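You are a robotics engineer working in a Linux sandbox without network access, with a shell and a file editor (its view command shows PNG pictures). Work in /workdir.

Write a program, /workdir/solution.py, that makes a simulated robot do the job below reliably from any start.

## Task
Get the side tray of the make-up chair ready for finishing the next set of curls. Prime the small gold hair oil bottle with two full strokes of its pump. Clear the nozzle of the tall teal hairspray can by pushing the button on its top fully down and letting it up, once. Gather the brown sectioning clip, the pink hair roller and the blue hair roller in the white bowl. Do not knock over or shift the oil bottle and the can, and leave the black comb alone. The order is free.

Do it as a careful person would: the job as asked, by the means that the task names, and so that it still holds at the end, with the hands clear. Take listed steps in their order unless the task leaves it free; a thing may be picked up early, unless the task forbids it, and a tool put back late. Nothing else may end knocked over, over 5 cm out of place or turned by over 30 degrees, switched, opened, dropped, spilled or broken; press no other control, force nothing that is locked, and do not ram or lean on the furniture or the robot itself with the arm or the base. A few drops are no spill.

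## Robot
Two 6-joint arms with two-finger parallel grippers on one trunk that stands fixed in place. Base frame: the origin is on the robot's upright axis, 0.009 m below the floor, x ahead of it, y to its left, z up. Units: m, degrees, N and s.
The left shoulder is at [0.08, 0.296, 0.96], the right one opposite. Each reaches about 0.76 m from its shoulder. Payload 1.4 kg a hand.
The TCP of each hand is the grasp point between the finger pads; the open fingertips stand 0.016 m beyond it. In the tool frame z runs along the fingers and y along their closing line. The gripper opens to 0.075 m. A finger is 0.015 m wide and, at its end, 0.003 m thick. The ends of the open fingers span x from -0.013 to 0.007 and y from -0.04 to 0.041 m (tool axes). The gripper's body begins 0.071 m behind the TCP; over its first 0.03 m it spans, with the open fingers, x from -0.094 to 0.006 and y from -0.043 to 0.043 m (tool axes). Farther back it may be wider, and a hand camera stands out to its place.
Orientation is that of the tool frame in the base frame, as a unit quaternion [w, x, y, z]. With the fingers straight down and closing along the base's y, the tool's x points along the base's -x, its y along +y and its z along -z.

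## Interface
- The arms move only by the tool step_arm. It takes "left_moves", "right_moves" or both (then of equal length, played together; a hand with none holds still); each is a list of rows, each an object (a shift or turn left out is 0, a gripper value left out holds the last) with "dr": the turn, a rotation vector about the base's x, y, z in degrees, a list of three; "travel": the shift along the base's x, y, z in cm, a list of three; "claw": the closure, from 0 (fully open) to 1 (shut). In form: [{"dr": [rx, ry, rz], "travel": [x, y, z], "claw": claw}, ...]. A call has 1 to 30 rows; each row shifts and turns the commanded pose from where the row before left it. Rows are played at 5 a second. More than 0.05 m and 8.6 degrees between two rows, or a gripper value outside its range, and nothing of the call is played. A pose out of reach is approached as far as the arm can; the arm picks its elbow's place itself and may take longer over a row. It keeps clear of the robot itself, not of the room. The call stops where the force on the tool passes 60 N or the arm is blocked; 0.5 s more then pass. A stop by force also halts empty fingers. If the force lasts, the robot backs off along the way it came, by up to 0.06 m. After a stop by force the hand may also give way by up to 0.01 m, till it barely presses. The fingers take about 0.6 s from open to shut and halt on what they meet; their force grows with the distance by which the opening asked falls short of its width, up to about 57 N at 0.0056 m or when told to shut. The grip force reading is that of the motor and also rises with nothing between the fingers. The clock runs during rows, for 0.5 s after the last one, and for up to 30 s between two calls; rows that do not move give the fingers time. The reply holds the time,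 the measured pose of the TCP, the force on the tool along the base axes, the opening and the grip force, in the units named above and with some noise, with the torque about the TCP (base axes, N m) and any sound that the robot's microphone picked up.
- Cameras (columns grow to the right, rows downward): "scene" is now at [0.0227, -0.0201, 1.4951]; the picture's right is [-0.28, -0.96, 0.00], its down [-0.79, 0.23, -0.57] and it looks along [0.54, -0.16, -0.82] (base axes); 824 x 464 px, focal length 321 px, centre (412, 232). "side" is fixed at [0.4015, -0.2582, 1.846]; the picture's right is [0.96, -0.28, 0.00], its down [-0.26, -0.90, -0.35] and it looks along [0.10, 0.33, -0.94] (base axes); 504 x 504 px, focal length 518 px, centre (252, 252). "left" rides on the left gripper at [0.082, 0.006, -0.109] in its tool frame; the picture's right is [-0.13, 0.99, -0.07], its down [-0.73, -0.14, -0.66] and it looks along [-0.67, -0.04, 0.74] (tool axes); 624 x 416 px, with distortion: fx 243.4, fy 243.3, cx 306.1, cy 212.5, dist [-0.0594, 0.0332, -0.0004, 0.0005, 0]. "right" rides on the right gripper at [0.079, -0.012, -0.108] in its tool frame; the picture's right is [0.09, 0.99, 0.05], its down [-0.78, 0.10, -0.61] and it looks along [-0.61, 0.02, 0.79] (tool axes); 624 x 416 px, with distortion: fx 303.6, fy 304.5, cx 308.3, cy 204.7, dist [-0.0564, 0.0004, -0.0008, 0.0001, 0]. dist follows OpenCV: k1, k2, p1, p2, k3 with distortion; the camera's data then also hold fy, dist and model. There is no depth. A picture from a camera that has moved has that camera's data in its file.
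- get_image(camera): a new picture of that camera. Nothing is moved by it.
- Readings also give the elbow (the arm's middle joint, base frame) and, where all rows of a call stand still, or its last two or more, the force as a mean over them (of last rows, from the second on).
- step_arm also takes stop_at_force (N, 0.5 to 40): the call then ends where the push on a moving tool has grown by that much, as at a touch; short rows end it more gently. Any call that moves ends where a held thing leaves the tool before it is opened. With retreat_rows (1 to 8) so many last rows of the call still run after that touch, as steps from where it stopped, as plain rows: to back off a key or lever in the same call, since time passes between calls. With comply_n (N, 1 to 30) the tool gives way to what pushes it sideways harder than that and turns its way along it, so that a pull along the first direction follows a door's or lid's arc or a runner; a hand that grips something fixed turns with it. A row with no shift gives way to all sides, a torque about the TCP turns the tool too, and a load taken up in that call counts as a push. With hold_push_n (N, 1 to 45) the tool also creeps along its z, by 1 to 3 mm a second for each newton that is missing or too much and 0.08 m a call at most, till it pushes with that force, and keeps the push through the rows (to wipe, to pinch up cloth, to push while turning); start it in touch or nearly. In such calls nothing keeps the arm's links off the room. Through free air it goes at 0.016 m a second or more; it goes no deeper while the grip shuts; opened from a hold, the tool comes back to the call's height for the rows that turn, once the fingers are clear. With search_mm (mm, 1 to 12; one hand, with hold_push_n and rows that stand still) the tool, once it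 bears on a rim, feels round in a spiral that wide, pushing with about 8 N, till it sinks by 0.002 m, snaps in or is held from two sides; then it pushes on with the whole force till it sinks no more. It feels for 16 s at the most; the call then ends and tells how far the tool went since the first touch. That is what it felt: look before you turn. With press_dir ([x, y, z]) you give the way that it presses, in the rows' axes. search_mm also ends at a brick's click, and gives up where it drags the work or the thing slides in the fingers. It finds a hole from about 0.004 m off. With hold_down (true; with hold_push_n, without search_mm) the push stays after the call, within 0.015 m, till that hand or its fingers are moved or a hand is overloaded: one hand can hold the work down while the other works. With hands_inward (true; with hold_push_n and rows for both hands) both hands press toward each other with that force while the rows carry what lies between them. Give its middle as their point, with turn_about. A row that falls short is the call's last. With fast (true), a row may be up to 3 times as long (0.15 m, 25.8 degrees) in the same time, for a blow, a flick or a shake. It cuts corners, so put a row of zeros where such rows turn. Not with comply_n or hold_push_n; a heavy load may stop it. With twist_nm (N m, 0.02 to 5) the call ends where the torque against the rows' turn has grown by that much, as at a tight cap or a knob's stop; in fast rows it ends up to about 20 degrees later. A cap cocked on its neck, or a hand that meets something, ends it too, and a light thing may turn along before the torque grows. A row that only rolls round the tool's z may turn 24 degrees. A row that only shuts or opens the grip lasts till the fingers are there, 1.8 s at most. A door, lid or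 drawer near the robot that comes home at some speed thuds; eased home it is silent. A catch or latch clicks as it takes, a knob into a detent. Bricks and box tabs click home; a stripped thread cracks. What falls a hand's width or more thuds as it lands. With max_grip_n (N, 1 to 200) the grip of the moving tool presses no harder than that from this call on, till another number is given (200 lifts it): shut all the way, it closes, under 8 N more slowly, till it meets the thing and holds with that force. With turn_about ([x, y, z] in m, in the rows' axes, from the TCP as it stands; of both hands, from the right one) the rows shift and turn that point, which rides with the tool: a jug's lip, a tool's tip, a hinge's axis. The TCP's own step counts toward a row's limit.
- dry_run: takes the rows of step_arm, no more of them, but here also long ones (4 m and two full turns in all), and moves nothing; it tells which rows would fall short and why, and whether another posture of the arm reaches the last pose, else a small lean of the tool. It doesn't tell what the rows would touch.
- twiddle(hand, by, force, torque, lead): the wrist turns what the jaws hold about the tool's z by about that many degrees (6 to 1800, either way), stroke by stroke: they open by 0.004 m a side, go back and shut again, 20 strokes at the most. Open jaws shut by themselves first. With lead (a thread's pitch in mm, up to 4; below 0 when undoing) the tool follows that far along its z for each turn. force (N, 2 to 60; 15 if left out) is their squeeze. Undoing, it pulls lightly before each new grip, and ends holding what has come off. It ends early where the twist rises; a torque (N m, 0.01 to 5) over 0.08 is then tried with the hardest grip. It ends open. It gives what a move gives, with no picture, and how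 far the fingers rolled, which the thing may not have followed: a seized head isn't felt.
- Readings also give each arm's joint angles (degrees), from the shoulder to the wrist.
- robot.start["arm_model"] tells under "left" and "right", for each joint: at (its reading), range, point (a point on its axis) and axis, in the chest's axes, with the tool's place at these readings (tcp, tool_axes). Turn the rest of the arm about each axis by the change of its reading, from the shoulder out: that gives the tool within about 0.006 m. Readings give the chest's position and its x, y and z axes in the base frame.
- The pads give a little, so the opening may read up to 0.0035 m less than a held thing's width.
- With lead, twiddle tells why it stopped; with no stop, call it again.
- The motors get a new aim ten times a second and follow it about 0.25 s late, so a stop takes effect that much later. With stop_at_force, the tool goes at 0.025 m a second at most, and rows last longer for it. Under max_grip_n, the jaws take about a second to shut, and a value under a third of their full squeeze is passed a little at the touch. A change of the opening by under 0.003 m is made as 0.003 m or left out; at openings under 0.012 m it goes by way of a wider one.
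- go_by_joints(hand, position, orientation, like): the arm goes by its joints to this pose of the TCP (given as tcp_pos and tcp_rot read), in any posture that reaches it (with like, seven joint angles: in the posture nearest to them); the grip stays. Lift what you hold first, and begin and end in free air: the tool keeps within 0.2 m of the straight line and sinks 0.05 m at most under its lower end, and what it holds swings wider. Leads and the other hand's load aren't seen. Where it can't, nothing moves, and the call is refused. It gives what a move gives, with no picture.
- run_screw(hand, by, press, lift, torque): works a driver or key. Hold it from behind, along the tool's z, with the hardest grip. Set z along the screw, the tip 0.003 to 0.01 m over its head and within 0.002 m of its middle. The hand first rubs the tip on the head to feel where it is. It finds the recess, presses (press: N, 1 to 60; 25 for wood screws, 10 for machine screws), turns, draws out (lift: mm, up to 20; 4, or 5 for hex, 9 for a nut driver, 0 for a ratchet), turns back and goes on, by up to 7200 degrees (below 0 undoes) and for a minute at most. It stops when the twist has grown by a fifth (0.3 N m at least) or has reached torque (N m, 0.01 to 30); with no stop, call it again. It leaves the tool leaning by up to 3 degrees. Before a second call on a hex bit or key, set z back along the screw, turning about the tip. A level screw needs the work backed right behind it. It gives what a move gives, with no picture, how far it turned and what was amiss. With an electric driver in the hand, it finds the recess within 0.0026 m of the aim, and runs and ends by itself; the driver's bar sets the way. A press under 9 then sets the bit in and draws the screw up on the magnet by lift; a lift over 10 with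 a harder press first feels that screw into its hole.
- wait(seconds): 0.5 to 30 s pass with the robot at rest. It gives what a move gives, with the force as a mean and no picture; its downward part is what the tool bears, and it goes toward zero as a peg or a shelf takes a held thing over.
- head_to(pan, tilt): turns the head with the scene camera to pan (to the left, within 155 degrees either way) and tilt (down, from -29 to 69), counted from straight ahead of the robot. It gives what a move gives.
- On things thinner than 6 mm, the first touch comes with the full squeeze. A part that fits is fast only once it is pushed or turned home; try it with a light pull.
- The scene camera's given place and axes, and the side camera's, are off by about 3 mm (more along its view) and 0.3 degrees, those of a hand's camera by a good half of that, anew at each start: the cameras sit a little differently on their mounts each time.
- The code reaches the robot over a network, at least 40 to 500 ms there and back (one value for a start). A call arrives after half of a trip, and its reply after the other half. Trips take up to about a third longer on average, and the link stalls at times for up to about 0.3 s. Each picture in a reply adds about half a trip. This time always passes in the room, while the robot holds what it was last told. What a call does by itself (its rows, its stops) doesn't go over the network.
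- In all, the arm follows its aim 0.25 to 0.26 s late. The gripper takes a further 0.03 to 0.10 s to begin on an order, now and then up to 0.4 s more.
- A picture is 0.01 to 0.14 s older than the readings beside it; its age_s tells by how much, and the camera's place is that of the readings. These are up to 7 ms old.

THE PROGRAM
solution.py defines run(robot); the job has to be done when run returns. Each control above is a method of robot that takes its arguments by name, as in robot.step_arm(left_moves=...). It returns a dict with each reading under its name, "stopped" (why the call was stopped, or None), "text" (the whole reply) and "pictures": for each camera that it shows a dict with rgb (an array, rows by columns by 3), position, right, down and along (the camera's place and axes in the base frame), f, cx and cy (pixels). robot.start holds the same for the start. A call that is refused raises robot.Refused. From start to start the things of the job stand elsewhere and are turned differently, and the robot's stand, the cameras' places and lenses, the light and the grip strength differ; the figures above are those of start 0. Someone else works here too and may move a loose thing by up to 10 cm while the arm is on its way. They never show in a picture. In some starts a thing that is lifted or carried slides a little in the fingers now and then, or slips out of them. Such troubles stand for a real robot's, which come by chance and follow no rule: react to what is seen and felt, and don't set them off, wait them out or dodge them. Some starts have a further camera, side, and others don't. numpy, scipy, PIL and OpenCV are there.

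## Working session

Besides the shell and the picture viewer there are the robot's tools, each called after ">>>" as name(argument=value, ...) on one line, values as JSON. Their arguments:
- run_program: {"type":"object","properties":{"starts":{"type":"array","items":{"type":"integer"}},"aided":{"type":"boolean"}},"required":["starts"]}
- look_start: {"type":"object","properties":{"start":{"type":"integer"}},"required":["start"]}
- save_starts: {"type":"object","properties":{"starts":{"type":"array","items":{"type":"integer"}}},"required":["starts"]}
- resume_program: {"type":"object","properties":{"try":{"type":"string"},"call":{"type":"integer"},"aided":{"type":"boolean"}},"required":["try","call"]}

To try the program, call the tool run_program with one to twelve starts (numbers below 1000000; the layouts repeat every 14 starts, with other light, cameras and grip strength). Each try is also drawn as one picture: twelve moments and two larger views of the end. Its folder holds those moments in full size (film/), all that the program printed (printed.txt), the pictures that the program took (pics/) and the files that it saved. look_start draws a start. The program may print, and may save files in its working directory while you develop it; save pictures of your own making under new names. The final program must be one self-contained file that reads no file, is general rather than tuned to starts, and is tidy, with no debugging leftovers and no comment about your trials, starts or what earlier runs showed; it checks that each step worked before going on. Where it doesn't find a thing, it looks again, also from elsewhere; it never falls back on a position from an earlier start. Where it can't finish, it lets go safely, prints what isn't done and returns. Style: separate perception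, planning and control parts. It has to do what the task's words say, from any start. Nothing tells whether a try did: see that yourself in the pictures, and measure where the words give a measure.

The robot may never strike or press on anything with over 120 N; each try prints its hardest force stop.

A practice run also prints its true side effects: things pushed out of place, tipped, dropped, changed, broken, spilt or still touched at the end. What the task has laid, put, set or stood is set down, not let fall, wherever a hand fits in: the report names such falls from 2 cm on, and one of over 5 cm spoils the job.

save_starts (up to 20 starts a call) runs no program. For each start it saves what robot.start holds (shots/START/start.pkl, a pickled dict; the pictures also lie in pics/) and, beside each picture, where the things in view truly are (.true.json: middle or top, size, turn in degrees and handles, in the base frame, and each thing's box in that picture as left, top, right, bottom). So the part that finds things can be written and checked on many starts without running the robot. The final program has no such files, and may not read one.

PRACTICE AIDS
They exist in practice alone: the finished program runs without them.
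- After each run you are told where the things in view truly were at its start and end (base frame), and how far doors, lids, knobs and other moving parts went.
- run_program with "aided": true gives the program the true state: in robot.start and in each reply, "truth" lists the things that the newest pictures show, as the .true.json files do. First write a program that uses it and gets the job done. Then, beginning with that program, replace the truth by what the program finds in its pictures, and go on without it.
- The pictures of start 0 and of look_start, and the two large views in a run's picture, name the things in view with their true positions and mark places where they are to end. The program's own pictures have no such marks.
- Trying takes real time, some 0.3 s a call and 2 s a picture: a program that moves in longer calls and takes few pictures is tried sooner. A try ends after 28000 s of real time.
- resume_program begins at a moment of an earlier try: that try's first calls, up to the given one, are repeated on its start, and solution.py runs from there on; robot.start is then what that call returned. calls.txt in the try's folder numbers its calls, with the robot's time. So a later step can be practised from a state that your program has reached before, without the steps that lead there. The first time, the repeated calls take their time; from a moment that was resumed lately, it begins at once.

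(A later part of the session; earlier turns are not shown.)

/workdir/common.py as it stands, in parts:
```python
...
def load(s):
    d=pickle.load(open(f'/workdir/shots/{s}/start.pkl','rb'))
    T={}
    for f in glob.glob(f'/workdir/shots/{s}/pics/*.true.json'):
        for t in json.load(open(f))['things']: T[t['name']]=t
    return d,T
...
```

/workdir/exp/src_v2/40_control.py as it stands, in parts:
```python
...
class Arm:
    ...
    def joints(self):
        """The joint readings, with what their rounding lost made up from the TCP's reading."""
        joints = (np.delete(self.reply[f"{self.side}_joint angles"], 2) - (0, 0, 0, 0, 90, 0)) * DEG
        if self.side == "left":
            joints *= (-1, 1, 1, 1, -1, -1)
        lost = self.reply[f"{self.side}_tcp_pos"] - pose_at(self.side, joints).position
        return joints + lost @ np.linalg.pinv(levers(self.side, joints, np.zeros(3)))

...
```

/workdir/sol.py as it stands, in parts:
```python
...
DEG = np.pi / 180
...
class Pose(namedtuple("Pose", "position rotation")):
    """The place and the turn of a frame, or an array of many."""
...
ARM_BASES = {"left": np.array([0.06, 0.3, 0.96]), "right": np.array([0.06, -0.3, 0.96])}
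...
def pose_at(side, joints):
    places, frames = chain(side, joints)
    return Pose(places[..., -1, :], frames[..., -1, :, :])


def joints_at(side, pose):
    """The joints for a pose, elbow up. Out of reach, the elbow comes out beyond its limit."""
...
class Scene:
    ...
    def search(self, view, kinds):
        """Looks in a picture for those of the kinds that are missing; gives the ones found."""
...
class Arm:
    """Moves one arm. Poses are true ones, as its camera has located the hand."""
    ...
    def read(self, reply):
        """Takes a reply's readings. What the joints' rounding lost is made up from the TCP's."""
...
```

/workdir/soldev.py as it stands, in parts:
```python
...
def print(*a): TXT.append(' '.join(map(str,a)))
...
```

```bash
cd /workdir && cat src/30_planning.py
```

```text
# ======================================================================================
# Planning: many poses are tried, and the roomiest and easiest one is taken
# ======================================================================================

LOOKOUT = 0.08          # height over a grasp or a placing from which the hand looks first
CARRY_HEIGHT = 0.085    # of a carried thing's underside, over the tray
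HOPELESS = 50.0         # a cost from which on a pose is not used
SHORTLIST = 500         # so many of the easiest poses are checked for room
DOWNWARD = tool_rotation(0.0, 0.0)
# The point of a finger that pushes on a plunger, and the hand's tilts in degrees that suit it.
# The pump takes a hard push, which the finger's flat back spreads; an edge could dig in or skid.
PUSH_STYLES = {PUMP: (FINGER_BACK, [81]), BUTTON: (FINGER_TIP, range(15, 70, 3))}

# The target and the lookout are tool poses; contact is the point of the tool that touches.
Plan = namedtuple("Plan", "cost side target lookout opening contact", defaults=[None])
# A thing in the hand, with its pose in the tool frame.
Held = namedtuple("Held", "kind pose")


class Trouble(Exception):
    """A step did not go as planned."""


class NoWay(Trouble):
    """No path was found, and nothing has moved."""


def load_balls(held):
    if held is None:
        return NO_LOAD
    return np.vstack([beads(held.pose.to_base(np.array([a, b, b])), radius, radius)
                      for a, b, radius in held.kind.rods])


def bowl_distance(points, bowl):
    offset = points - bowl.position
    section = np.stack([norm(offset[..., :2]), offset[..., 2]], -1)
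    wall = np.column_stack([BOWL_RADII, BOWL_HEIGHTS]) * bowl.scale
    return np.min([segment_distance(section, a, b) for a, b in zip(wall[:-1], wall[1:])], 0)


def things_distance(points, things):
    """Distance to the nearest of the things; far ones are not measured exactly."""
    distance = np.full(points.shape[:-1], 0.1)
    for thing in things:
        near = np.abs(points[..., :2] - thing.position[:2]).max(-1) < 0.16
        gaps = [segment_distance(points[near], a, b) - radius for a, b, radius in thing.rods()]
        if thing.kind is BOWL:
            gaps.append(bowl_distance(points[near], thing))
        distance[near] = np.min([distance[near], *gaps], 0)
    return distance


def beyond_limits(joints):
    return np.maximum(np.maximum(JOINT_LOW - joints, joints - JOINT_HIGH), 0).sum(-1)


class Planner:
    """Plans for one arm as it stands, with the other one at rest."""

    def __init__(self, scene, eye, joints, other_arm, reluctance=0.15):
        self.scene, self.eye, self.joints, self.side = scene, eye, joints, eye.side
        self.reluctance = reluctance        # the cost of moving the joints by a radian
        self.rods = scene.tray.rods() + other_arm

    def clearance(self, joints, opening, load=NO_LOAD, ignored=()):
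        """The least gap between the arm and what is around it, but for the ignored kinds."""
        centres, radii = self.eye.balls(joints, opening, load)
        local = (centres - self.scene.tray.position) @ turn(UP, self.scene.tray.yaw)
        outside = box_distance(local[..., :2], TRAY_HALF - TRAY_CORNER) - TRAY_CORNER
        gaps = [segment_distance(centres, a, b) - radius for a, b, radius in self.rods]
        gaps += [np.hypot(outside, np.maximum(local[..., 2] - TRAY_WALL, 0)) - 0.005,
                 np.maximum(outside, local[..., 2]) + 0.015,    # fingertips may go to the floor
                 box_distance(local - BACKREST[0], BACKREST[1]),
                 box_distance(centres - ROBOT_PLATE[0], ROBOT_PLATE[1]),
                 things_distance(centres, self.scene.others(*ignored))]
        return (np.min(gaps, 0) - radii).min(-1)

    def costs(self, dislike, stages, opening, ignored=()):
        """Adds to the dislike of each candidate what its stages cost.

        A stage is a pose for each candidate and the gap wanted there. The arm goes to the first.
        """
        joints = [self.eye.joints_for(pose) for pose, _ in stages]
        costs = dislike + self.reluctance * norm(joints[0] - self.joints)
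        costs += 0.3 * joints[0][:, 4] ** 2 + ramp(joints[-1][:, 2], 40 * DEG, 30 * DEG)
        costs[sum(map(beyond_limits, joints)) > 0] = np.inf
        costs[np.argsort(costs)[SHORTLIST:]] = np.inf
        for posture, (_, wanted) in zip(joints, stages):
            usable = costs < HOPELESS
            gap = self.clearance(posture[usable], opening, ignored=ignored)
            costs[usable] += 4 * np.maximum(1 - gap / wanted, 0) ** 2 + 20 * ramp(gap, 0.002, -0.01)
        return costs

    def best(self, costs, target, lookout, opening):
        i = costs.argmin()
        return Plan(costs[i], self.side, target.pick(i), lookout.pick(i), opening)

    def rest(self, opening):
        """A pose drawn back toward the shoulder, out of the way and out of the head's view."""
        outward = np.sign(ARM_BASES[self.side][1])
        swing, reach = combinations(np.arange(-50, 41, 10) * DEG * outward, [0.17, 0.2, 0.24])
        poses = Pose(ARM_BASES[self.side] + reach[:, None] * heading(swing) + 0.06 * UP,
                     tool_rotation(swing, 15 * DEG))
        change = self.eye.joints_for(poses) - self.joints
        stages = [(self.eye.true_pose(self.joints + share * change), 0.02 + 0.03 * share)
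                  for share in np.linspace(1, 0.1, 10)]
        costs = self.costs(2 * reach - 0.5 * outward * swing, stages, opening)
        return self.best(costs, poses, poses, opening)

    def overview(self, spot):
        """A pose from which the hand's camera looks down on the tray around a spot."""
        half_turn, twist, lean, sway = combinations(
            [0, np.pi], np.arange(-60, 61, 20) * DEG, *[np.arange(-45, 46, 15) * DEG] * 2)
        yaw = self.scene.tray.yaw + np.pi / 2 + half_turn + twist
        rotation = turn(UP, yaw) @ turn(EX, sway) @ turn(EY, -lean) @ DOWNWARD
        poses = Pose(spot - rotation @ (-0.04, 0, 0.19), rotation)
        dislike = twist ** 2 + (lean + 0.2) ** 2 + sway ** 2
        return self.best(self.costs(dislike, [(poses, 0.055)], FULL_OPENING), poses, poses,
                         FULL_OPENING)

    def press(self, plunger):
        """A pose with the lower of the shut fingers on a plunger, in which the arm is strong.

        The wrist is its weak part, so the hand points aside as far as the reach allows.
        """
        top = plunger.top_of(self.scene.things[plunger.kind])
        ahead = bearing(top - ARM_BASES[self.side])
        point, tilts = PUSH_STYLES[plunger]
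        veer, tilt, finger = combinations(np.arange(-75, 76) * DEG, np.array(tilts) * DEG, [-1, 1])
        rotation = tool_rotation(ahead + veer, tilt, finger * np.pi / 2)
        contact = point * xyz(1, -finger, 1)
        target = Pose(top - rotate(rotation, contact), rotation)
        lookout = target.shifted(0.035 * UP - 0.02 * (heading(ahead) + heading(ahead + veer)))
        limits = push_limits(self.side, self.eye.joints_for(target), self.eye.error[:6],
                             contact[:, None], 0.4 * JOINT_RESERVE)
        lacks = np.maximum(np.log(plunger.most_force / limits), 0)
        dislike = (6, 20, 10) @ lacks + 0.5 * np.cos(tilt)
        stages = [(lookout, 0.025), (target.shifted(0.012 * UP), 0.02),
                  (target.shifted(-plunger.stroke * UP), 0.02)]
        costs = self.costs(dislike, stages, 0.0, ignored=[plunger.kind])
        return self.best(costs, target, lookout, 0.0)._replace(contact=contact[costs.argmin()])

    def grasp(self, kind):
        """A grasp across a lying thing, from which it can also be laid in the bowl.

        Where the reach calls for it, the grasp is askew, and the closing fingers turn the thing.
        """
        thing = self.scene.things[kind]
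        opening = kind.width + 0.02
        half_turn, skew, lean, sway, along = combinations(
            [0, np.pi], np.arange(-30, 31, 15) * DEG, np.arange(-30, 53, 7.5) * DEG,
            np.arange(-21, 22, 7) * DEG, [-0.01, 0, 0.01])
        upright = turn(UP, thing.yaw + half_turn + skew) @ turn(EX, sway)
        rotation = upright @ turn(EY, -lean) @ DOWNWARD
        target = Pose(thing.to_base(xyz(along, 0, 0)), rotation)
        lowest = target.to_base(np.vstack(both_fingers(FINGER_END, opening)))[..., 2].min(-1)
        rise = thing.position[2] - 0.7 * kind.lift - lowest
        target = target.shifted(upright[..., 2] * (rise / np.cos(sway))[:, None])
        lookout = target.shifted(LOOKOUT * upright[..., 2])
        dislike = lean ** 2 + 0.12 / kind.width * sway ** 2 + 20 * np.abs(along) + 3 * np.abs(skew)
        costs = self.costs(dislike, [(lookout, 0.025), (target, 0.015)], opening, ignored=[kind])
        totals = np.full(len(costs), np.inf)
        for i in distinct_best(-costs, lean[:, None], 0.1, 7):
            totals[i] = costs[i] + min(self.placing(hold(thing, target.pick(i))).cost, HOPELESS)
        return self.best(totals, target, lookout, opening)

    def resting_poses(self, kind):
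        """Ways for a thing to lie in the bowl, on its floor or its contents, with their dislike."""
        bowl = self.scene.things[BOWL]
        contents = [thing for thing in self.scene.others(kind) if self.scene.in_bowl(thing.kind)]
        yaw, aside, pitch = combinations(np.arange(0, 360, 15) * DEG,
                                         np.arange(-0.024, 0.025, 0.008), [-0.25, 0, 0.25])
        poses = Pose(bowl.position + aside[:, None] * heading(yaw + np.pi / 2),
                     turn(UP, yaw) @ turn(EY, pitch))
        balls = load_balls(Held(kind, Pose(np.zeros(3), np.eye(3))))
        heights = np.full(len(yaw), CARRY_HEIGHT)
        for _ in range(14):
            centres = poses.shifted(heights[:, None] * UP).to_base(balls[:, :3])
            heights -= (things_distance(centres, [bowl, *contents]) - balls[:, 3]).min(-1)
        room_left = 0 if contents or kind is CLIP else np.minimum(np.abs(aside), 0.016)
        return poses.shifted(heights[:, None] * UP), 100 * heights - 85 * room_left + np.abs(pitch)

    def placing(self, held):
        """A pose at which the held thing rests in the bowl."""
        poses, dislike = self.resting_poses(held.kind)
        level = np.arcsin(held.pose.rotation[1, 2] * np.sign(held.pose.rotation[1, 1]))
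        spins = [0.0] if held.kind is CLIP else np.array([-0.25, 0, 0.25])
        index, spin = combinations(np.flatnonzero(dislike < dislike.min() + 2), spins)
        lying = Pose(poses.position[index], poses.rotation[index] @ turn(EX, spin - level))
        target = lying.carrying(held.pose.inverted())
        height = self.scene.tray.position[2] + CARRY_HEIGHT + held.kind.lift
        lookout = target.shifted((height - lying.position[:, 2:]) * UP)
        opening = held.kind.width + 0.009
        costs = self.costs(dislike[index] + spin ** 2, [(lookout, 0.02), (target, 0.008)], opening,
                           ignored=[held.kind, *filter(self.scene.in_bowl, LOOSE)])
        return self.best(costs, target, lookout, opening)

    def path(self, pose, opening, load):
        """Joint postures that lead to a pose, bent round what stands in the straight way."""
        shares = np.linspace(0, 1, 21)
        line = self.joints + np.outer(shares, self.eye.joints_for(pose) - self.joints)
        gaps = self.clearance(line, opening, load)
        wanted = np.minimum(gaps[0] + 0.03 * shares, gaps[-1] + 0.03 * shares[::-1]).clip(max=0.03)
        if (gaps > wanted - 0.005).all():
            return line
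        waves = np.sin(np.pi * np.outer(shares, [1, 2, 3])) / (1, 2, 4)
        random, bends = np.random.default_rng(0), np.zeros((2, 3, 6))
        for size in (0.25, 0.2, 0.15, 0.1, 0.06, 0.03):
            bends = np.vstack([bends, bends[1] + size * random.normal(size=(50, 3, 6))])
            paths = line + waves @ bends
            lack = np.maximum(wanted - self.clearance(paths, opening, load), 0)
            costs = (norm(np.diff(paths, axis=1)).sum(-1) + 30 * lack.sum(-1) + 100 * lack.max(-1)
                     + 10 * beyond_limits(paths).sum(-1))
            order = np.argsort(costs)
            bends = np.stack([bends[order[0]], bends[order[:6]].mean(0)])
        if (lack[order[0]] > np.maximum(0.6 * wanted, 0.005)).any():
            raise NoWay("there is no free way for the arm")
        return paths[order[0]]


def hold(thing, tool_pose):
    """A thing as it sits between the fingers once they have shut on it."""
    across = tool_pose.rotation[:, 1]
    skew = (bearing(across) - thing.yaw) % np.pi - np.pi / 2
    pose = tool_pose.inverted().carrying(Pose(thing.position, turn(UP, thing.yaw + skew)))
    return Held(thing.kind, pose.shifted(-pose.position[1] * EY))


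def following(pose, before, now):
    """A pose moved along with a thing whose place is now known better."""
    twist = turn(UP, now.yaw - before.yaw)
    return Pose(now.position + twist @ (pose.position - before.position), twist @ pose.rotation)
```

```bash
cd /workdir && ls runs/042_start212/pics | tr '\n' ' '; echo; cat common.py | head -60; cat tx.py; grep -n "Plunger\|PUMP =\|BUTTON =" -A3 src/10_shapes.py | head -50
```

```text
000_left.json 000_left.png 000_right.json 000_right.png 000_scene.json 000_scene.png 000_side.json 000_side.png 004_right.json 004_right.png 007_right.json 007_right.png 010_right.json 010_right.png 016_right.json 016_right.png 021_right.json 021_right.png 029_right.json 029_right.png 035_right.json 035_right.png 038_right.json 038_right.png 041_right.json 041_right.png 043_right.json 043_right.png 046_right.json 046_right.png 058_right.json 058_right.png 062_right.json 062_right.png 064_right.json 064_right.png 067_right.json 067_right.png 069_right.json 069_right.png 077_right.json 077_right.png 082_left.json 082_left.png 085_left.json 085_left.png 089_left.json 089_left.png 092_left.json 092_left.png 097_left.json 097_left.png 100_left.json 100_left.png 102_left.json 102_left.png 104_left.json 104_left.png 112_left.json 112_left.png 116_left.json 116_left.png 119_left.json 119_left.png 125_left.json 125_left.png 137_left.json 137_left.png 139_left.json 139_left.png 143_left.json 143_left.png 149_left.json 149_left.png 155_left.json 155_left.png 158_left.json 158_left.png 160_left.json 160_left.png 163_left.json 163_left.png 166_left.json 166_left.png 172_left.json 172_left.png 184_left.json 184_left.png 186_left.json 186_left.png 189_left.json 189_left.png 
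import pickle,json,glob,cv2,numpy as np
def load(s):
    d=pickle.load(open(f'/workdir/shots/{s}/start.pkl','rb'))
    T={}
    for f in glob.glob(f'/workdir/shots/{s}/pics/*.true.json'):
        for t in json.load(open(f))['things']: T[t['name']]=t
    return d,T
def proj(p,X):
    X=np.atleast_2d(np.array(X,float))-np.array(p['position'])
    x=X@np.array(p['right']);y=X@np.array(p['down']);z=X@np.array(p['along'])
    x=x/z;y=y/z
    if p.get('dist') is not None:
        k1,k2,p1,p2,k3=p['dist'];r=x*x+y*y;g=1+k1*r+k2*r*r+k3*r**3
        x,y=x*g+2*p1*x*y+p2*(r+2*x*x),y*g+p1*(r+2*y*y)+2*p2*x*y
    return np.stack([p['f']*x+p['cx'],p.get('fy',p['f'])*y+p['cy']],-1)
def grid(ims,n):
    ims=list(ims)
    while len(ims)%n: ims.append(np.zeros_like(ims[0]))
    return np.vstack([np.hstack(ims[i:i+n]) for i in range(0,len(ims),n)])
def crop(im,c,w,h,k):
    M=np.array([[k,0,-k*(c[0]-w/2)],[0,k,-k*(c[1]-h/2)]],float)
    return cv2.warpAffine(im,M,(int(w*k),int(h*k)),flags=cv2.INTER_CUBIC)
def trayframe(T):
    b=np.array(T['tint bowl']['centre']);c=np.array(T['teal hairspray button']['centre']);m=np.array(T['medium hair roller']['centre'])
    o=np.array(T['hair oil bottle']['centre'])
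    a=np.arctan2(*((c+o)/2-m)[1::-1])-np.radians(5.5)
    R=np.array([[np.cos(a),-np.sin(a),0],[np.sin(a),np.cos(a),0],[0,0,1]])
    return np.array([b[0],b[1],T['tint bowl']['foot_top_z'][0]]),R
def rect(p,O,R,z,ur,vr,res):
    u,v=np.meshgrid(np.arange(*ur,res),np.arange(vr[1],vr[0],-res))
    X=O+np.stack([u.ravel(),v.ravel(),np.full(u.size,z)],-1)@R.T
    m=proj(p,X).reshape(*u.shape,2).astype(np.float32)
    return cv2.remap(p['rgb'][:,:,::-1],m[...,0],m[...,1],cv2.INTER_CUBIC)
def pics(run):
    L=pickle.load(open(glob.glob(f'/workdir/runs/{run}*/log.pkl')[0],'rb'));out=[];last={}
    for n,k,o in L:
        if not isinstance(o,dict): continue
        last={**last,**o}
        for c,p in o.get('pictures',{}).items(): out.append((c,p,dict(last)))
    return out
def tr(o): return {t['name']:t for t in o['truth']}
def circ(c,r,n=48):
    a=np.linspace(0,2*np.pi,n);return np.array(c)+np.stack([r*np.cos(a),r*np.sin(a),0*a],-1)
def draw(im,p,X,col=(0,255,0),k=1):
    X=np.array(X)
    if ((X-p['position'])@p['along']).min()<.01: return
    q=proj(p,X)
    if abs(q).max()>3000: return
    cv2.polylines(im,[np.round(((q+.5)*k-.5)*16).astype(np.int32)],False,col,1,cv2.LINE_AA,4)
def traytrue(T):
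    O,R=trayframe(T);a=.036
    return O+R@[-.0017,.0275,0],R@np.array([[np.cos(a),-np.sin(a),0],[np.sin(a),np.cos(a),0],[0,0,1]])
import os
def allshots(): return sorted(int(x) for x in os.listdir('/workdir/shots'))
def cliptrue(T):
    c=T['sectioning clip'];a=np.radians(c['yaw'])
    return (np.array(c['centre'])+T['brown clip jaw']['centre'])/2,a
import pickle,sys,re
L=pickle.load(open(f'runs/{sys.argv[1]}/log.pkl','rb'))
for i in map(int,sys.argv[2:]):
    n,k,o=L[i]
    print(i,n,len(k.get('right_moves',k.get('left_moves',[]))),'stopped=',o['stopped'])
    print('   ',' | '.join(l for l in o['text'].split('\n') if not l.startswith(('left_','chest','head'))) [:900])
184:class Plunger:
185-    """The part on top of a bottle or can that is pushed down."""
186-
187-    name: str
--
199:PUMP = Plunger("oil pump", BOTTLE, top=0.140, stroke=0.007, strokes=2,
200-               force_step=7.0, most_force=46.0)
201:BUTTON = Plunger("hairspray button", CAN, top=0.2446, stroke=0.003, strokes=1,
202-                 force_step=4.0, most_force=26.0)
203-
204-
```

```bash
cd /workdir && OMP_NUM_THREADS=1 python - <<'E'
import pickle,glob,collections,re
keys=collections.Counter();snd=collections.Counter()
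for f in sorted(glob.glob('runs/04[01]*/log.pkl')):
    L=pickle.load(open(f,'rb'))
    for i,(n,k,o) in enumerate(L):
        for kk in o: keys[kk]+=1
        for l in o.get('text','').split('\n'):
            if re.search('sound|heard|click|thud|hiss',l): snd[l[:100]]+=1
print(keys);print(snd)
E
grep -h "\*" runs/0[34]*/dev.txt | cut -c1-150 | head -40
```

```text
Counter({'stopped': 2130, 'text': 2130, 'truth': 2130, 'pictures': 2130, 'clock': 1564, 'left_tcp_pos': 1564, 'left_tcp_rot': 1564, 'left_contact_force': 1564, 'left_ft_torque': 1564, 'left_grip_width': 1564, 'left_finger_force': 1564, 'left_joint angles': 1564, 'left_elbow': 1564, 'right_tcp_pos': 1564, 'right_tcp_rot': 1564, 'right_contact_force': 1564, 'right_ft_torque': 1564, 'right_grip_width': 1564, 'right_finger_force': 1564, 'right_joint angles': 1564, 'right_elbow': 1564, 'chest position': 1564, 'chest axes': 1564, 'head pan, tilt': 1564, 'left_mean force': 1534, 'right_mean force': 1534, "right joints allow a turn about the tool's z of": 1179, 'taken': 566, "left joints allow a turn about the tool's z of": 370, 'stops so far': 95, 'heard': 17, 'arm_model': 14, 'stopped in row 8 (right hand)': 1})
Counter({'heard: click': 17})
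   #28 push 37.0*32.98/33,33 F [-1.77, 0.59, 24.09] lag [ 0.   9.3  4.3  5.   8.7 -1.8] [(0.0042, [0.576, -0.354, 0.909])]
   #29 push 42.3*42.35/32,53 F [-2.84, 0.85, 24.62] lag [ 0.   9.9  5.4  7.8 13.6 -3.2] [(0.0043, [0.595, -0.219, 0.912])]
   #56 push 42.3*42.32/32,55 F [-2.8, 1.44, 25.05] lag [ 0.1 10.3  5.1  8.4 14.  -3.3] [(0.0045, [0.591, -0.217, 0.912])]
   #31 push 40.9*40.94/26,47 F [0.99, -0.58, 22.72] lag [ 0.1 10.2  2.4 11.1 13.5 -3.3] [(0.0027, [0.601, 0.078, 0.913])]
   #54 push 42.2*42.17/26,47 F [-2.47, 1.99, 19.71] lag [ 0.2  8.2  4.9  8.3 12.4 -3.4] [(0.002, [0.598, 0.081, 0.913])]
   #26 push 40.2*40.24/22,46 F [2.64, 0.37, 17.62] lag [ 0.1  8.2  4.1 11.8 10.3 -4. ] [(0.0011, [0.681, -0.104, 0.916])]
   #40 push 38.8*38.76/22,46 F [-0.39, 0.67, 19.9] lag [ 0.1  9.   4.3 13.  11.4 -6. ] [(0.0017, [0.681, -0.103, 0.916])]
   #23 push 29.0*29.03/25,46 F [0.61, -0.38, 21.43] lag [ 0.   8.5  5.3 11.9 12.8 -4.9] [(0.0067, [0.658, -0.28, 0.91])]
   #46 push 29.2*29.19/25,47 F [-2.27, 0.75, 20.73] lag [ 0.2  8.7  5.5 11.7 12.6 -4.8] [(0.0061, [0.657, -0.28, 0.911])]
   #82 push 27.0*27.00/23,44 F [-2.61, -0.01, 18.6] lag [ 0.   7.8  6.1 11.4 11.3 -4.2] [(0.0023, [0.68, -0.218, 1.02])]
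   #41 push 37.2*34.04/18,31 F [-2.58, -0.95, 14.44] lag [-0.1  5.1  7.  10.3 -5.8  2.7] [(0.0013, [0.707, -0.055, 0.908])]
   #59 push 35.1*34.45/18,31 F [-3.34, -1.94, 13.83] lag [-0.2  6.2  5.1 12.2 -6.1  3. ] [(0.0012, [0.706, -0.055, 0.908])]
   #26 push 41.0*41.00/22,46 F [1.28, -0.49, 18.29] lag [ 0.   8.2  4.2 12.2 11.1 -4.3] [(0.007, [0.68, -0.104, 0.91])]
   #65 push 41.0*41.00/22,43 F [-1.08, 0.11, 16.75] lag [ 0.1  6.4  7.1  9.9  9.6 -3.7] [(0.007, [0.688, -0.105, 0.91])]
   #92 push 41.0*41.00/21,42 F [-1.19, -0.29, 17.03] lag [ 0.1  8.3  2.8 13.   9.3 -3.5] [(0.007, [0.688, -0.105, 0.91])]
   #20 push 41.0*41.00/22,47 F [-0.63, 0.45, 18.53] lag [ 0.2  7.9  4.9 10.6 10.5 -5.3] [(0.0014, [0.68, -0.104, 0.916])]
   #17 push 41.0*41.00/25,46 F [1.38, -0.33, 21.68] lag [ 0.1  8.6  5.  12.3 13.  -4.7] [(0.0069, [0.657, -0.281, 0.91])]
   #46 push 41.0*41.00/25,47 F [-2.05, 1.06, 20.8] lag [-0.   8.3  6.1 10.7 12.8 -4.7] [(0.0061, [0.656, -0.28, 0.911])]
   #63 push 41.0*41.00/25,47 F [-0.79, 0.41, 22.0] lag [ 0.1  8.4  5.8 11.7 13.  -4.7] [(0.0069, [0.656, -0.28, 0.91])]
   #83 push 41.0*41.00/25,47 F [-2.27, 0.35, 21.39] lag [ 0.   8.5  5.4 12.  12.8 -4.3] [(0.0067, [0.654, -0.279, 0.91])]
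   #20 push 43.0*43.00/21,41 F [-1.24, 0.02, 12.5] lag [ 0.3  5.7  3.3  9.1  8.  -2.6] [(-0.0, [0.679, -0.104, 0.917])]
   #28 push 43.0*43.00/24,46 F [0.86, -0.19, 15.29] lag [ 0.1  7.2  2.5 10.2  9.5 -2.9] [(0.0035, [0.656, -0.28, 0.913])]
   #16 push 41.0*41.00/29,60 F [2.4, -0.7, 22.56] lag [ 0.1  8.8  5.4  9.4 10.7 -5.1] [(0.007, [0.656, -0.28, 0.91])]
   #40 push 41.0*41.00/29,62 F [1.3, -0.84, 26.22] lag [-0.  11.1  4.7 12.2 11.3 -6.7] [(0.007, [0.654, -0.28, 0.91])]
   #56 push 41.0*41.00/30,59 F [-1.68, 1.32, 25.11] lag [ 0.  10.2  5.3 11.  11.9 -5.6] [(0.007, [0.652, -0.279, 0.91])]
   #78 push 41.0*41.00/30,61 F [1.35, -0.07, 25.36] lag [ 0.1 10.4  5.  11.1 11.6 -5.2] [(0.007, [0.649, -0.279, 0.91])]
   #93 push 41.0*41.00/30,60 F [1.95, 0.37, 25.19] lag [ 0.1 10.   5.3 10.5 11.8 -5.9] [(0.007, [0.647, -0.278, 0.91])]
   #110 push 41.0*41.00/30,59 F [-0.15, 0.97, 24.77] lag [ 0.  10.2  5.3 10.  11.6 -5. ] [(0.007, [0.644, -0.278, 0.91])]
   #130 push 41.0*41.00/31,60 F [3.2, -1.0, 24.58] lag [-0.1  9.8  5.5 10.6 11.5 -6. ] [(0.007, [0.641, -0.277, 0.91])]
   #146 push 41.0*41.00/31,59 F [0.66, -0.23, 24.4] lag [-0.1  9.8  5.2 10.4 11.6 -5.3] [(0.007, [0.638, -0.276, 0.91])]
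   #26 push 41.0*41.00/25,49 F [-1.75, -0.06, 19.95] lag [ 0.   8.8  4.8 11.9  6.6 -4.7] [(0.007, [0.68, -0.105, 0.91])]
   #46 push 41.0*41.00/24,49 F [2.55, 0.74, 19.01] lag [ 0.   9.8  2.4 14.1  6.5 -4.9] [(0.007, [0.68, -0.105, 0.91])]
   #61 push 41.0*41.00/25,49 F [-1.75, -0.14, 19.62] lag [-0.   8.5  4.8 12.5  7.  -4.4] [(0.007, [0.68, -0.105, 0.91])]
   #80 push 41.0*41.00/25,49 F [-0.61, 0.12, 20.67] lag [ 0.1  8.7  5.1 12.4  7.1 -4.7] [(0.007, [0.68, -0.105, 0.91])]
   #109 push 41.0*41.00/25,50 F [0.93, 0.93, 19.26] lag [ 0.   9.8  3.1 13.6  6.4 -4.9] [(0.007, [0.68, -0.106, 0.91])]
   #124 push 41.0*41.00/25,50 F [-4.37, 0.24, 19.72] lag [ 0.1  8.4  4.9 11.3  6.9 -3.9] [(0.007, [0.68, -0.106, 0.91])]
   #149 push 41.0*41.00/25,49 F [2.44, -0.22, 20.32] lag [ 0.   9.4  3.4 13.5  7.2 -5. ] [(0.007, [0.68, -0.106, 0.91])]
   #164 push 41.0*41.00/25,49 F [4.19, 0.26, 19.62] lag [-0.   8.9  3.9 13.5  7.1 -4.5] [(0.007, [0.68, -0.106, 0.91])]
   #18 push 41.0*41.00/25,49 F [0.38, 0.38, 20.67] lag [ 0.2  7.9  7.5 11.1  7.7 -4.7] [(0.0022, [0.68, -0.104, 0.915])]
   #34 push 41.0*41.00/24,49 F [4.07, 0.94, 19.77] lag [-0.1 10.2  2.7 14.   6.7 -5.2] [(0.0019, [0.679, -0.105, 0.916])]
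```

```bash
cd /workdir && OMP_NUM_THREADS=1 python - <<'E'
import pickle,glob,collections,re
for f in sorted(glob.glob('runs/04[01]*/log.pkl')):
    L=pickle.load(open(f,'rb'));T={};out=[]
    for i,(n,k,o) in enumerate(L):
        prev={x:T[x]['now'] for x in ('oil pump','teal hairspray button') if x in T}
        T.update({t['name']:t for t in o.get('truth',[])})
        if 'heard' in o:
            out.append((i,o['heard'],[(prev.get(x),T[x]['now']) for x in ('oil pump','teal hairspray button') if x in T]))
    print(f,out)
E
```

```text
runs/040_start42/log.pkl [(74, 'click', [(-0.0, -0.0), (0.0016, 0.003)])]
runs/040_start50/log.pkl [(84, 'click', [(-0.0, -0.0), (-0.0, 0.0023)])]
runs/040_start51/log.pkl [(76, 'click', [(-0.0, -0.0), (-0.0, 0.003)])]
runs/040_start52/log.pkl [(89, 'click', [(-0.0, -0.0), (0.001, 0.003)])]
runs/040_start53/log.pkl [(57, 'click', [(-0.0, -0.0), (0.0005, 0.0024)])]
runs/040_start55/log.pkl [(53, 'click', [(-0.0, -0.0), (-0.0, 0.003)])]
runs/040_start57/log.pkl [(61, 'click', [(-0.0, -0.0), (-0.0, 0.0006)]), (63, 'click', [(-0.0, -0.0), (0.0006, 0.003)])]
runs/040_start72/log.pkl [(71, 'click', [(-0.0, -0.0), (-0.0, 0.0021)]), (77, 'click', [(-0.0, -0.0), (0.003, -0.0)])]
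runs/041_start59/log.pkl [(78, 'click', [(-0.0, -0.0), (-0.0, 0.003)])]
runs/041_start60/log.pkl [(62, 'click', [(-0.0, -0.0), (-0.0, 0.0022)])]
runs/041_start61/log.pkl [(60, 'click', [(-0.0, -0.0), (-0.0, 0.0019)]), (69, 'click', [(-0.0, -0.0), (-0.0, 0.003)])]
runs/041_start68/log.pkl [(63, 'click', [(-0.0, -0.0), (-0.0, 0.003)])]
runs/041_start70/log.pkl [(61, 'click', [(-0.0, -0.0), (-0.0, 0.003)])]
runs/041_start86/log.pkl [(71, 'click', [(-0.0, -0.0), (-0.0, 0.003)])]
```

```bash
cd /workdir && cat dv.sh; ./dv.sh 041_start61 54 78 | cut -c1-200; echo; ./dv.sh 040_start57 56 70 | cut -c1-200; echo; ./dv.sh 040_start72 68 80 | cut -c1-200
```

```text
#!/bin/bash
# dv.sh run from to
sed -n "${2:-1},${3:-9999}p" /workdir/runs/$1/dev.txt | sed -E 's/ +/ /g; s/ [0-9.]+s$//; s/ miss \[\]//; s/ trim \[[^]]*\]//; s/\[ /[/g' | cut -c1-200
 #42 push 20.0/33,51 F [-1.72, -0.05, 21.85] lag [0. 7.3 4.3 7.2 11.2 -4.7] [(0.0019, [0.536, -0.06, 0.903])]
 #43 look r t=72 err [0.2 0.8 -1.9 3.5 0. -1.2] [2. -1. -0.] can 0.88/0.8 bot 0.83/0.8 bowl 0.66/0.3 tray 0.54/0.3 miss ['clip']
 tip [-1.1 0.9 -2. ] scale 0.986
 #44 push 26.6/33,51 F [1.8, 0.02, 26.73] lag [-0. 9.2 5.4 9.5 14.8 -6.2] [(0.0038, [0.536, -0.06, 0.901])]
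 #45 look r t=74 err [0.1 0.5 -2.1 3.3 0. -1.2] [2. -1. -0.] can 0.89/0.8 bot 0.85/0.8 bowl 0.66/0.3 tray 0.54/0.3 miss ['clip']
 tip [-1. 0.8 -4.4] scale 0.986
 #46 push 33.3/33,51 F [1.28, 0.59, 32.5] lag [0. 11.4 6.3 12.5 18.2 -7.6] [(0.0058, [0.536, -0.06, 0.899])]
 #47 look r t=76 err [0.2 0.2 -2.1 3.3 0.1 -1.1] [2. -1. -0.] can 0.89/0.8 bot 0.82/0.8 bowl 0.62/0.3 tray 0.55/0.3 miss ['clip']
 tip [-1. 0.8 -6.6] scale 0.986
 #48 push 39.1*39.07/33,51 F [0.2, 0.35, 27.39] lag [-0.1 9.7 5.2 10.3 15.2 -6.6] [(0.0041, [0.536, -0.06, 0.901])]
 #49 push 0.0/33,51 F [0.97, 0.24, -1.4] lag [0. -0.7 0.2 -0.4 0.1 0.4] [(-0.0, [0.535, -0.06, 0.905])]
 #51 look r t=86 err [0.4 0.9 -1.6 3.2 0.1 -1.2] [3. -1. -1.] can 0.88/0.8 bot 0.85/1.0 bowl 0.68/0.4 tray 0.66/0.3 miss ['clip']
 tip [-29.9 16.1 25.1] scale 0.986
plan right cost 1.02 at [0.561 -0.008 1.016] tilt 69 q [14. 54. 47. 32. -60. 50.]
 #53 look r t=90 err [0.3 0.9 -0.9 2. 0.7 -0.5] [5. -3. 2.] can 0.85/0.9 bot 0.81/0.5 bowl 0.28/0.1 tray 0.40/0.2 miss ['clip']
plan right cost 0.85 at [0.56 -0.009 1.016] tilt 69 q [14. 54. 47. 34. -61. 48.]
 #56 settle [-0.7 0.5 -0.7] F [-3.02, -1.16, 0.13]
 #57 look r t=96 err [0.3 0.9 -0.7 1.9 0.8 -0.5] [5. -3. 3.] can 0.86/0.9 bot 0.59/0.3 bowl 0.35/0.2 tray 0.39/0.2 miss ['clip']
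 tip [-10.3 5.3 19.5] scale 0.996
 #62 settle [0.7 0. 2.4] F [9.8, 1.11, 1.41]
 #63 look r t=104 err [0.3 1. -0.7 1.9 0.6 -0.6] [6. -3. 3.] can 0.87/0.9 bot 0.22/0.1 tray 0.37/0.2 miss ['clip']
 tip [0.3 -0.8 10.7] scale 0.996
 #67 nod 0.7 1.27
 #67 push 0.0/25,39 F [-1.12, -0.38, 1.3] lag [0.1 1.3 -0.8 0.7 -0. -0.1] [(-0.0, [0.561, 0.002, 1.011])]
 #68 look r t=110 err [0.4 0.9 -0.7 2. 0.5 -0.7] [5. -3. 3.] can 0.88/0.8 bot 0.42/0.2 tray 0.36/0.2 miss ['clip']

plan right cost 1.19 at [0.67 -0.231 1.038] tilt 69 q [-8. 58. 39. 29. -52. 56.]
 #54 settle [0.1 0.9 2.6] F [-1.23, -0.36, 1.13]
 #55 look r t=102 err [-1. -0.8 1.6 -1.2 -0.2 3.9] [-2. 2. 9.] can 0.89/0.9 bot 0.74/0.6 tray 0.27/0.2 miss ['clip']
 tip [-11.2 4.2 22. ] scale 0.998
 #56 settle [-1.1 0.2 -0.7] F [-9.96, 1.61, -1.18]
 #57 look r t=104 err [-1. -0.8 1.7 -1.2 -0.4 3.7] [-2. 2. 10.] can 0.89/0.8 bot 0.72/0.6 tray 0.26/0.2 miss ['clip']
 tip [-0.7 1.1 7.3] scale 0.998
 #59 nod 0.1 -0.33
 #59 push 0.0/23,46 F [1.06, -0.09, -0.98] lag [0.1 -0.3 -1.2 0.6 0.1 0.1] [(-0.0, [0.68, -0.218, 1.023])]
 #60 look r t=108 err [-1. -0.8 1.8 -1.2 -0.7 3.6] [-2. 2. 10.] can 0.90/0.8 bot 0.74/0.7 tray 0.27/0.2 miss ['clip']
 tip [-1.1 1.5 1.4] scale 0.998
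 #61 push 3.9/23,46 F [-2.17, 0.21, 2.23] lag [-0. 1.4 1.2 1.7 2.1 -0.6] [(0.0006, [0.68, -0.218, 1.022])]
 #62 look r t=111 err [-1.1 -0.8 1.9 -1.1 -0.9 3.6] [-1. 3. 10.] can 0.89/0.8 bot 0.74/0.7 tray 0.27/0.2 miss ['clip']
 tip [-2.3 2. 0. ] scale 0.998
 #63 push 7.8/23,46 F [6.56, -1.86, 8.87] lag [-0. 3.7 0.4 5.7 4.3 -1.6] [(0.003, [0.68, -0.218, 1.02])]

 #64 look l t=124 err [0.3 0.6 -1. 0.9 0.5 3.4] [1. -2. 3.] can 0.91/0.8 tray 0.24/0.1 miss ['clip']
 tip [0.2 -0.1 9.8] scale 0.996
 #67 nod -0.0 0.69
 #67 push 0.0/14,22 F [4.06, -0.99, 1.99] lag [-0. 0.7 -0.2 0. 0.1 -0. ] [(-0.0, [0.73, 0.006, 1.015])]
 #68 look l t=129 err [0.3 0.6 -1. 0.8 0.6 3.4] [1. -2. 3.] can 0.91/0.7 tray 0.25/0.1 miss ['clip']
 tip [1.1 0.3 0.7] scale 0.996
 #69 push 3.4/14,22 F [-6.81, 2.02, 3.17] lag [-0. 1.8 2.5 3.7 -0.6 0.6] [(-0.0, [0.73, 0.006, 1.015])]
 #70 look l t=132 err [0.3 0.7 -1.1 0.9 0.7 3.3] [1. -2. 2.] can 0.90/0.7 tray 0.24/0.1 miss ['clip']
 tip [1.4 0.5 0.3] scale 0.996
 #71 push 6.8/14,22 F [-1.24, 0.68, 7.29] lag [0. 3.4 3.9 7.5 -1.2 1.5] [(0.0021, [0.73, 0.006, 1.013])]
 #72 look l t=134 err [0.4 0.7 -1. 1. 0.8 3.2] [1. -2. 3.] can 0.88/0.7 tray 0.25/0.1 miss ['clip']
 tip [1. 0.4 -1.9] scale 0.996
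 #73 push 10.2/14,22 F [0.66, -0.4, 11.01] lag [-0.1 5.2 4.2 13.2 -2.1 2.3] [(0.003, [0.731, 0.006, 1.012])]
```

```bash
cd /workdir && OMP_NUM_THREADS=1 python - <<'E'
import pickle,glob,collections,re
for f in sorted(glob.glob('runs/0[234]*/log.pkl')):
    try: L=pickle.load(open(f,'rb'))
    except Exception as e: continue
    T={};out=[];last=0
    for i,(n,k,o) in enumerate(L):
        if not isinstance(o,dict): continue
        t={t['name']:t for t in o.get('truth',[])}
        b=t.get('teal hairspray button',{}).get('now')
        if n=='get_image': continue
        if b is None:
            if 'heard' in o: out.append(f'{i}:?{o["heard"]}')
            continue
        if b>0.00005 or last>0.00005 or 'heard' in o: out.append(f'{i}:{b*1000:.1f}'+('*' if o.get('heard')=='click' else o.get('heard','')))
        last=b
    if out: print(f[5:-8],' '.join(out)[:170])
E
```

```text
021_start1 99:3.0* 101:3.0 103:-0.0
021_start2 92:0.7 94:3.0* 96:3.0 98:-0.0
021_start5 57:-0.0* 68:2.1* 70:3.0 72:3.0 74:-0.0
021_start7 98:2.2click, click 100:3.0 102:3.0 104:-0.0
025_start0 82:2.0* 84:3.0 86:3.0 88:-0.0
025_start1 76:3.0* 78:3.0 80:-0.0
025_start12 86:0.1 88:2.9* 90:3.0 92:-0.0
025_start2 208:0.5 210:3.0* 212:-0.0 254:0.1 256:3.0* 258:3.0 260:-0.0
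026_start16 66:-0.0* 77:3.0* 79:3.0 81:-0.0
026_start2 69:3.0* 71:3.0 73:-0.0
028_start28 63:3.0* 65:3.0 67:-0.0
028_start29 73:3.0* 75:3.0 77:-0.0
028_start31 73:3.0* 75:3.0 77:-0.0
028_start32 73:3.0* 75:3.0 77:-0.0
028_start33 72:3.0* 74:3.0 76:-0.0
028_start34 81:1.7* 83:3.0* 85:3.0 87:-0.0
028_start35 74:2.1click, click 75:3.0* 76:3.0 77:3.0 79:3.0 80:2.4* 81:2.0* 82:3.0 83:3.0 85:2.5 86:3.0 87:1.4 88:3.0 89:0.6 91:3.0click, click 92:2.9* 93:3.0* 94:0.1* 95:1.7* 97:3.0
028_start37 58:0.3 60:3.0* 62:3.0 64:-0.0
031_start31 58:3.0* 60:3.0 62:-0.0
031_start35 63:3.0* 65:3.0 67:-0.0
031_start36 75:0.4 77:1.6* 79:2.7 81:3.0 83:-0.0
031_start38 80:0.9 82:3.0* 84:3.0 86:-0.0
031_start39 69:0.1 71:3.0* 73:3.0 75:-0.0
031_start40 70:3.0* 72:3.0 74:-0.0
031_start41 70:3.0* 72:3.0 74:-0.0
031_start43 74:0.5 76:1.5* 78:2.6 80:3.0 82:2.3 83:-0.0
031_start44 74:1.1* 75:-0.0 84:3.0* 86:3.0 88:-0.0
038_start56 16:-0.0thud
039_start47 96:-0.0thud
039_start48 66:-0.0thud
039_start58 101:-0.0thud
040_start42 72:1.6 74:3.0* 76:3.0 78:-0.0
040_start50 84:2.3* 86:3.0 88:3.0 90:-0.0
040_start51 76:3.0* 78:3.0 80:-0.0
040_start52 87:1.0 89:3.0* 91:3.0 93:-0.0
040_start53 55:0.5 57:2.4* 59:3.0 61:3.0 63:-0.0
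040_start55 53:3.0* 55:3.0 57:-0.0
040_start57 61:0.6* 63:3.0* 65:3.0 67:-0.0
040_start72 71:2.1* 73:3.0 75:3.0 77:-0.0*
041_start59 65:0.1 66:-0.0 78:3.0* 80:3.0 82:-0.0
041_start60 62:2.2* 64:3.0 66:3.0 68:-0.0
041_start61 60:1.9* 61:-0.0 69:3.0* 71:3.0 73:-0.0
041_start68 63:3.0* 65:3.0 67:-0.0
041_start70 61:3.0* 63:3.0 65:-0.0
041_start86 71:3.0* 73:3.0 75:-0.0
```

```bash
cd /workdir && cat off.py; cat > hov.py <<'E'
import pickle,sys,glob,numpy as np
import sol
from sol import *
np.set_printoptions(suppress=True,linewidth=220,precision=1)
def trace(run):
    L=pickle.load(open(f'runs/{run}/log.pkl','rb'))
    class R: pass
    arms={}
    for s in ARM_BASES:
        a=Arm.__new__(Arm);a.side=s;a.read(L[0][2]);a.aim=a.joints;a.cmd=pose_at(s,a.aim);arms[s]=a
    out={}
    for i,(n,k,o) in enumerate(L):
        if n=='step_arm':
            s='left' if 'left_moves' in k else 'right';a=arms[s]
            for r in k[s+'_moves']:
                a.cmd=Pose(a.cmd.position+np.array(r['travel'])/100,Rotation.from_rotvec(np.array(r['dr'])*DEG).as_matrix()@a.cmd.rotation)
            a.read(o);a.aim=joints_at(s,a.cmd)
            out[i]=(s,a.aim.copy(),a.joints.copy(),len(k[s+'_moves']),o)
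        if n=='go_by_joints':
            a=arms[k['hand']];a.cmd=Pose(np.array(k['position']),Rotation.from_quat(np.roll(k['orientation'],-1)).as_matrix())
    return out
if __name__=='__main__':
    t=trace(sys.argv[1]);a,b=map(int,sys.argv[2:4]);ref=t[max(i for i in t if i<=b)]
    for i in range(a,b+1):
        if i in t:
            s,aim,q,n,o=t[i]
            print(i,n,'aim',(aim-ref[2])/DEG,'q',(q-ref[2])/DEG,'lag',(aim-q)/DEG,'tcp',(pose_at(s,q).position-pose_at(s,ref[2]).position)*1000,'cmd',(pose_at(s,aim).position-pose_at(s,ref[2]).position)*1000)
E
OMP_NUM_THREADS=1 python hov.py 041_start61 52 62; echo;  OMP_NUM_THREADS=1 python hov.py 041_start59 56 72
```

```text
import sys,pickle,glob,time
from sol import *
from common import cliptrue
np.set_printoptions(suppress=True,linewidth=220)
K={'can':CAN,'bot':BOTTLE,'bowl':BOWL,'blue':BLUE_ROLLER,'pink':PINK_ROLLER,'clip':CLIP,'tray':TRAY};SH={v:k for k,v in K.items()}
TN={CAN:'teal hairspray button',BOTTLE:'hair oil bottle',BOWL:'tint bowl',BLUE_ROLLER:'medium hair roller',PINK_ROLLER:'small hair roller',CLIP:'sectioning clip'}
def undump(d):
    e=HandEye.__new__(HandEye)
    for k,v in d['eye'].items(): setattr(e,k,Pose(*v) if 'mount' in k else v)
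    th={K[k]:Thing(K[k],*v[:3]) for k,v in d['things'].items()}
    s=Scene(th.pop(TRAY));s.things=th;s.doubts={K[k]:v[3] for k,v in d['things'].items()};s.missing={K[k] for k in d['missing']}
    return e,s
def looks(run):
    d=glob.glob(f'/workdir/runs/{run}')[0]
    L=pickle.load(open(d+'/log.pkl','rb'));S={s[0]:s for s in pickle.load(open(d+'/states.pkl','rb'))};T={}
    for i,(n,k,o) in enumerate(L):
        T.update({t['name']:t for t in o.get('truth',[])})
        if i in S:
            e,s=undump(S[i][3]);v=View(o['pictures'][e.side]);v.covered=np.unpackbits(S[i][1])[:v.covered.size].reshape(v.covered.shape)
            v=v.placed(*e.camera());v.balance(s.tray)
            yield i,v,e,s,dict(T),S[i][2]
def runs(*pats): return [os.path.basename(d) for p in pats for d in sorted(glob.glob(f'/workdir/runs/{p}')) if os.path.exists(d+'/states.pkl')]
import os
52 9 aim [-2.7 -7.1  7.1  2.7 -0.5 -2.2] q [-3.  -7.5  7.   2.9 -0.9 -2.4] lag [ 0.2  0.3  0.1 -0.2  0.4  0.1] tcp [-14.3 -31.4  25.6] cmd [-13.6 -29.5  21.5]
54 7 aim [-0.9 -2.1  1.4  2.6 -0.5 -1.6] q [-1.1 -2.8  2.   2.  -0.6 -1.7] lag [ 0.2  0.7 -0.6  0.5  0.1  0.1] tcp [ -6.5 -12.   12.3] cmd [-6.5 -9.9  8.4]
55 4 aim [-0.6 -1.3  0.8  3.1 -0.4 -1.4] q [-0.9 -2.8  2.3  1.7 -0.6 -1.3] lag [ 0.3  1.4 -1.5  1.5  0.1 -0.2] tcp [ -6.7 -10.4  11. ] cmd [-6.6 -7.6  4.2]
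56 4 aim [-0.5 -0.6 -0.1  4.1 -0.4 -1.7] q [-0.8 -1.5  0.3  3.8 -0.7 -1.8] lag [ 0.2  0.9 -0.5  0.3  0.3  0. ] tcp [-7.1 -9.2  7.3] cmd [-6.5 -6.9  1.1]
58 6 aim [ 0.3  1.8 -1.7  2.1  0.1 -0.5] q [ 0.1  0.7 -0.5  2.1 -0.3 -0.9] lag [ 0.2  1.1 -1.2 -0.   0.4  0.4] tcp [-3.6  0.2 -6. ] cmd [ -0.8   2.9 -10.4]
59 4 aim [ 0.3  1.5 -1.4  0.5  0.5  0.1] q [ 0.1  1.1 -1.6  1.2  0.1 -0.5] lag [ 0.2  0.3  0.2 -0.6  0.3  0.6] tcp [ 1.3  1.  -3.9] cmd [ 2.4  2.9 -7.5]
60 4 aim [ 0.2  0.7  0.  -0.1  0.4  0.4] q [ 0.   1.1  0.6 -1.   0.   0.5] lag [ 0.2 -0.4 -0.6  0.9  0.4 -0.1] tcp [  1.9   1.  -11.9] cmd [ 0.6  1.9 -6.6]
61 5 aim [ 0.2 -0.1 -0.8  1.5  0.4 -0.4] q [0.1 0.4 0.5 0.8 0.  0. ] lag [ 0.1 -0.6 -1.2  0.7  0.4 -0.4] tcp [-1.9  0.1 -7.6] cmd [-2.   0.9  2.7]
62 4 aim [ 0.2 -0.3 -1.4  1.3  0.4 -0.7] q [0. 0. 0. 0. 0. 0.] lag [ 0.2 -0.3 -1.4  1.3  0.4 -0.7] tcp [0. 0. 0.] cmd [-0.8  0.8  8. ]

56 4 aim [-0.7 -2.4  2.5  1.3 -0.7 -1.3] q [-0.8 -2.2  2.1  1.5 -0.6 -1.5] lag [ 0.1 -0.3  0.3 -0.2 -0.1  0.1] tcp [-8.1 -7.5  7. ] cmd [-8.9 -6.3  7.9]
57 4 aim [-0.8 -3.2  3.   1.1 -0.9 -1.2] q [-0.9 -2.5  3.3  0.9 -0.7 -1.3] lag [ 0.1 -0.6 -0.2  0.2 -0.1  0.1] tcp [-9.2 -7.8  4.8] cmd [-10.4  -6.6  12. ]
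59 4 aim [-0.9 -3.2  3.   1.2 -0.8 -1.2] q [-0.9 -2.5  3.3  0.9 -0.7 -1.3] lag [-0.  -0.7 -0.2  0.3 -0.1  0.1] tcp [-9.2 -7.8  4.9] cmd [-10.4  -7.7  12.5]
60 4 aim [-1.  -3.7  2.5  1.7 -0.9 -1.2] q [-1.  -3.1  3.   1.1 -0.6 -1. ] lag [-0.  -0.6 -0.5  0.6 -0.3 -0.2] tcp [-9.2 -8.7 10.9] cmd [-10.9  -8.8  19.6]
62 6 aim [-0.2 -1.   0.5 -0.3 -0.2  0.2] q [-0.4 -2.2  1.4 -0.3 -0.7  0. ] lag [ 0.3  1.2 -0.9  0.1  0.5  0.2] tcp [-4.2 -3.5 14.7] cmd [-1.3 -1.2  7.4]
63 6 aim [ 0.2  1.  -0.2 -0.5  0.5  0.3] q [-0.1 -0.4  0.9 -1.6  0.1  0.5] lag [ 0.2  1.4 -1.1  1.1  0.4 -0.3] tcp [ 1.7 -0.6  0.4] cmd [ 2.8  1.1 -8.6]
64 4 aim [ 0.1  1.2 -0.5  0.6  0.4 -0.2] q [-0.1  0.9 -1.   1.6  0.2 -0.7] lag [ 0.2  0.3  0.5 -0.9  0.2  0.6] tcp [-0.4 -1.  -5.4] cmd [  1.1   0.5 -10.2]
65 4 aim [ 0.   0.1  1.2 -1.5  0.2  0.7] q [-0.1  0.5  1.1 -1.4 -0.   0.4] lag [ 0.1 -0.4  0.1 -0.1  0.2  0.3] tcp [ 1.7 -0.9 -8.4] cmd [ 1.5  0.3 -5.8]
66 4 aim [-0.  -0.6  0.9 -0.7  0.2  0.5] q [-0.1  0.4  1.  -0.7  0.1  0.3] lag [ 0.1 -1.  -0.1 -0.   0.2  0.2] tcp [ 0.4 -0.8 -7.9] cmd [-0.2 -0.1  1.9]
68 4 aim [ 0.1 -0.3  0.3 -0.4  0.2  0.4] q [-0.1  0.4  0.5 -0.3  0.1  0.3] lag [ 0.2 -0.7 -0.1 -0.2  0.1  0.1] tcp [ 0.5 -0.7 -5.9] cmd [0.1 1.1 1.7]
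69 4 aim [ 0.2 -0.7  0.  -0.5  0.1  0.2] q [-0.   0.3  0.4 -0.6  0.   0.4] lag [ 0.2 -1.  -0.3  0.2  0.1 -0.2] tcp [ 1.1 -0.1 -3.4] cmd [-0.2  1.9  6.9]
70 4 aim [ 0.2 -1.  -0.2 -0.1  0.  -0.2] q [ 0.   0.  -0.4  0.3  0.1 -0.3] lag [ 0.2 -1.   0.2 -0.4 -0.   0.1] tcp [ 0.1 -0.   1.1] cmd [-1.2  2.   9.9]
71 4 aim [ 0.2 -1.   0.4 -0.7 -0.1  0.2] q [ 0.  -0.  -0.3  0.2  0.1 -0.3] lag [ 0.2 -1.   0.7 -0.9 -0.1  0.5] tcp [ 0.  -0.   1.1] cmd [-1.   2.   8.2]
72 4 aim [ 0.2 -1.   0.9 -1.3 -0.2  0.6] q [0. 0. 0. 0. 0. 0.] lag [ 0.2 -1.   0.9 -1.3 -0.2  0.6] tcp [0. 0. 0.] cmd [-0.8  2.1  6.5]
```

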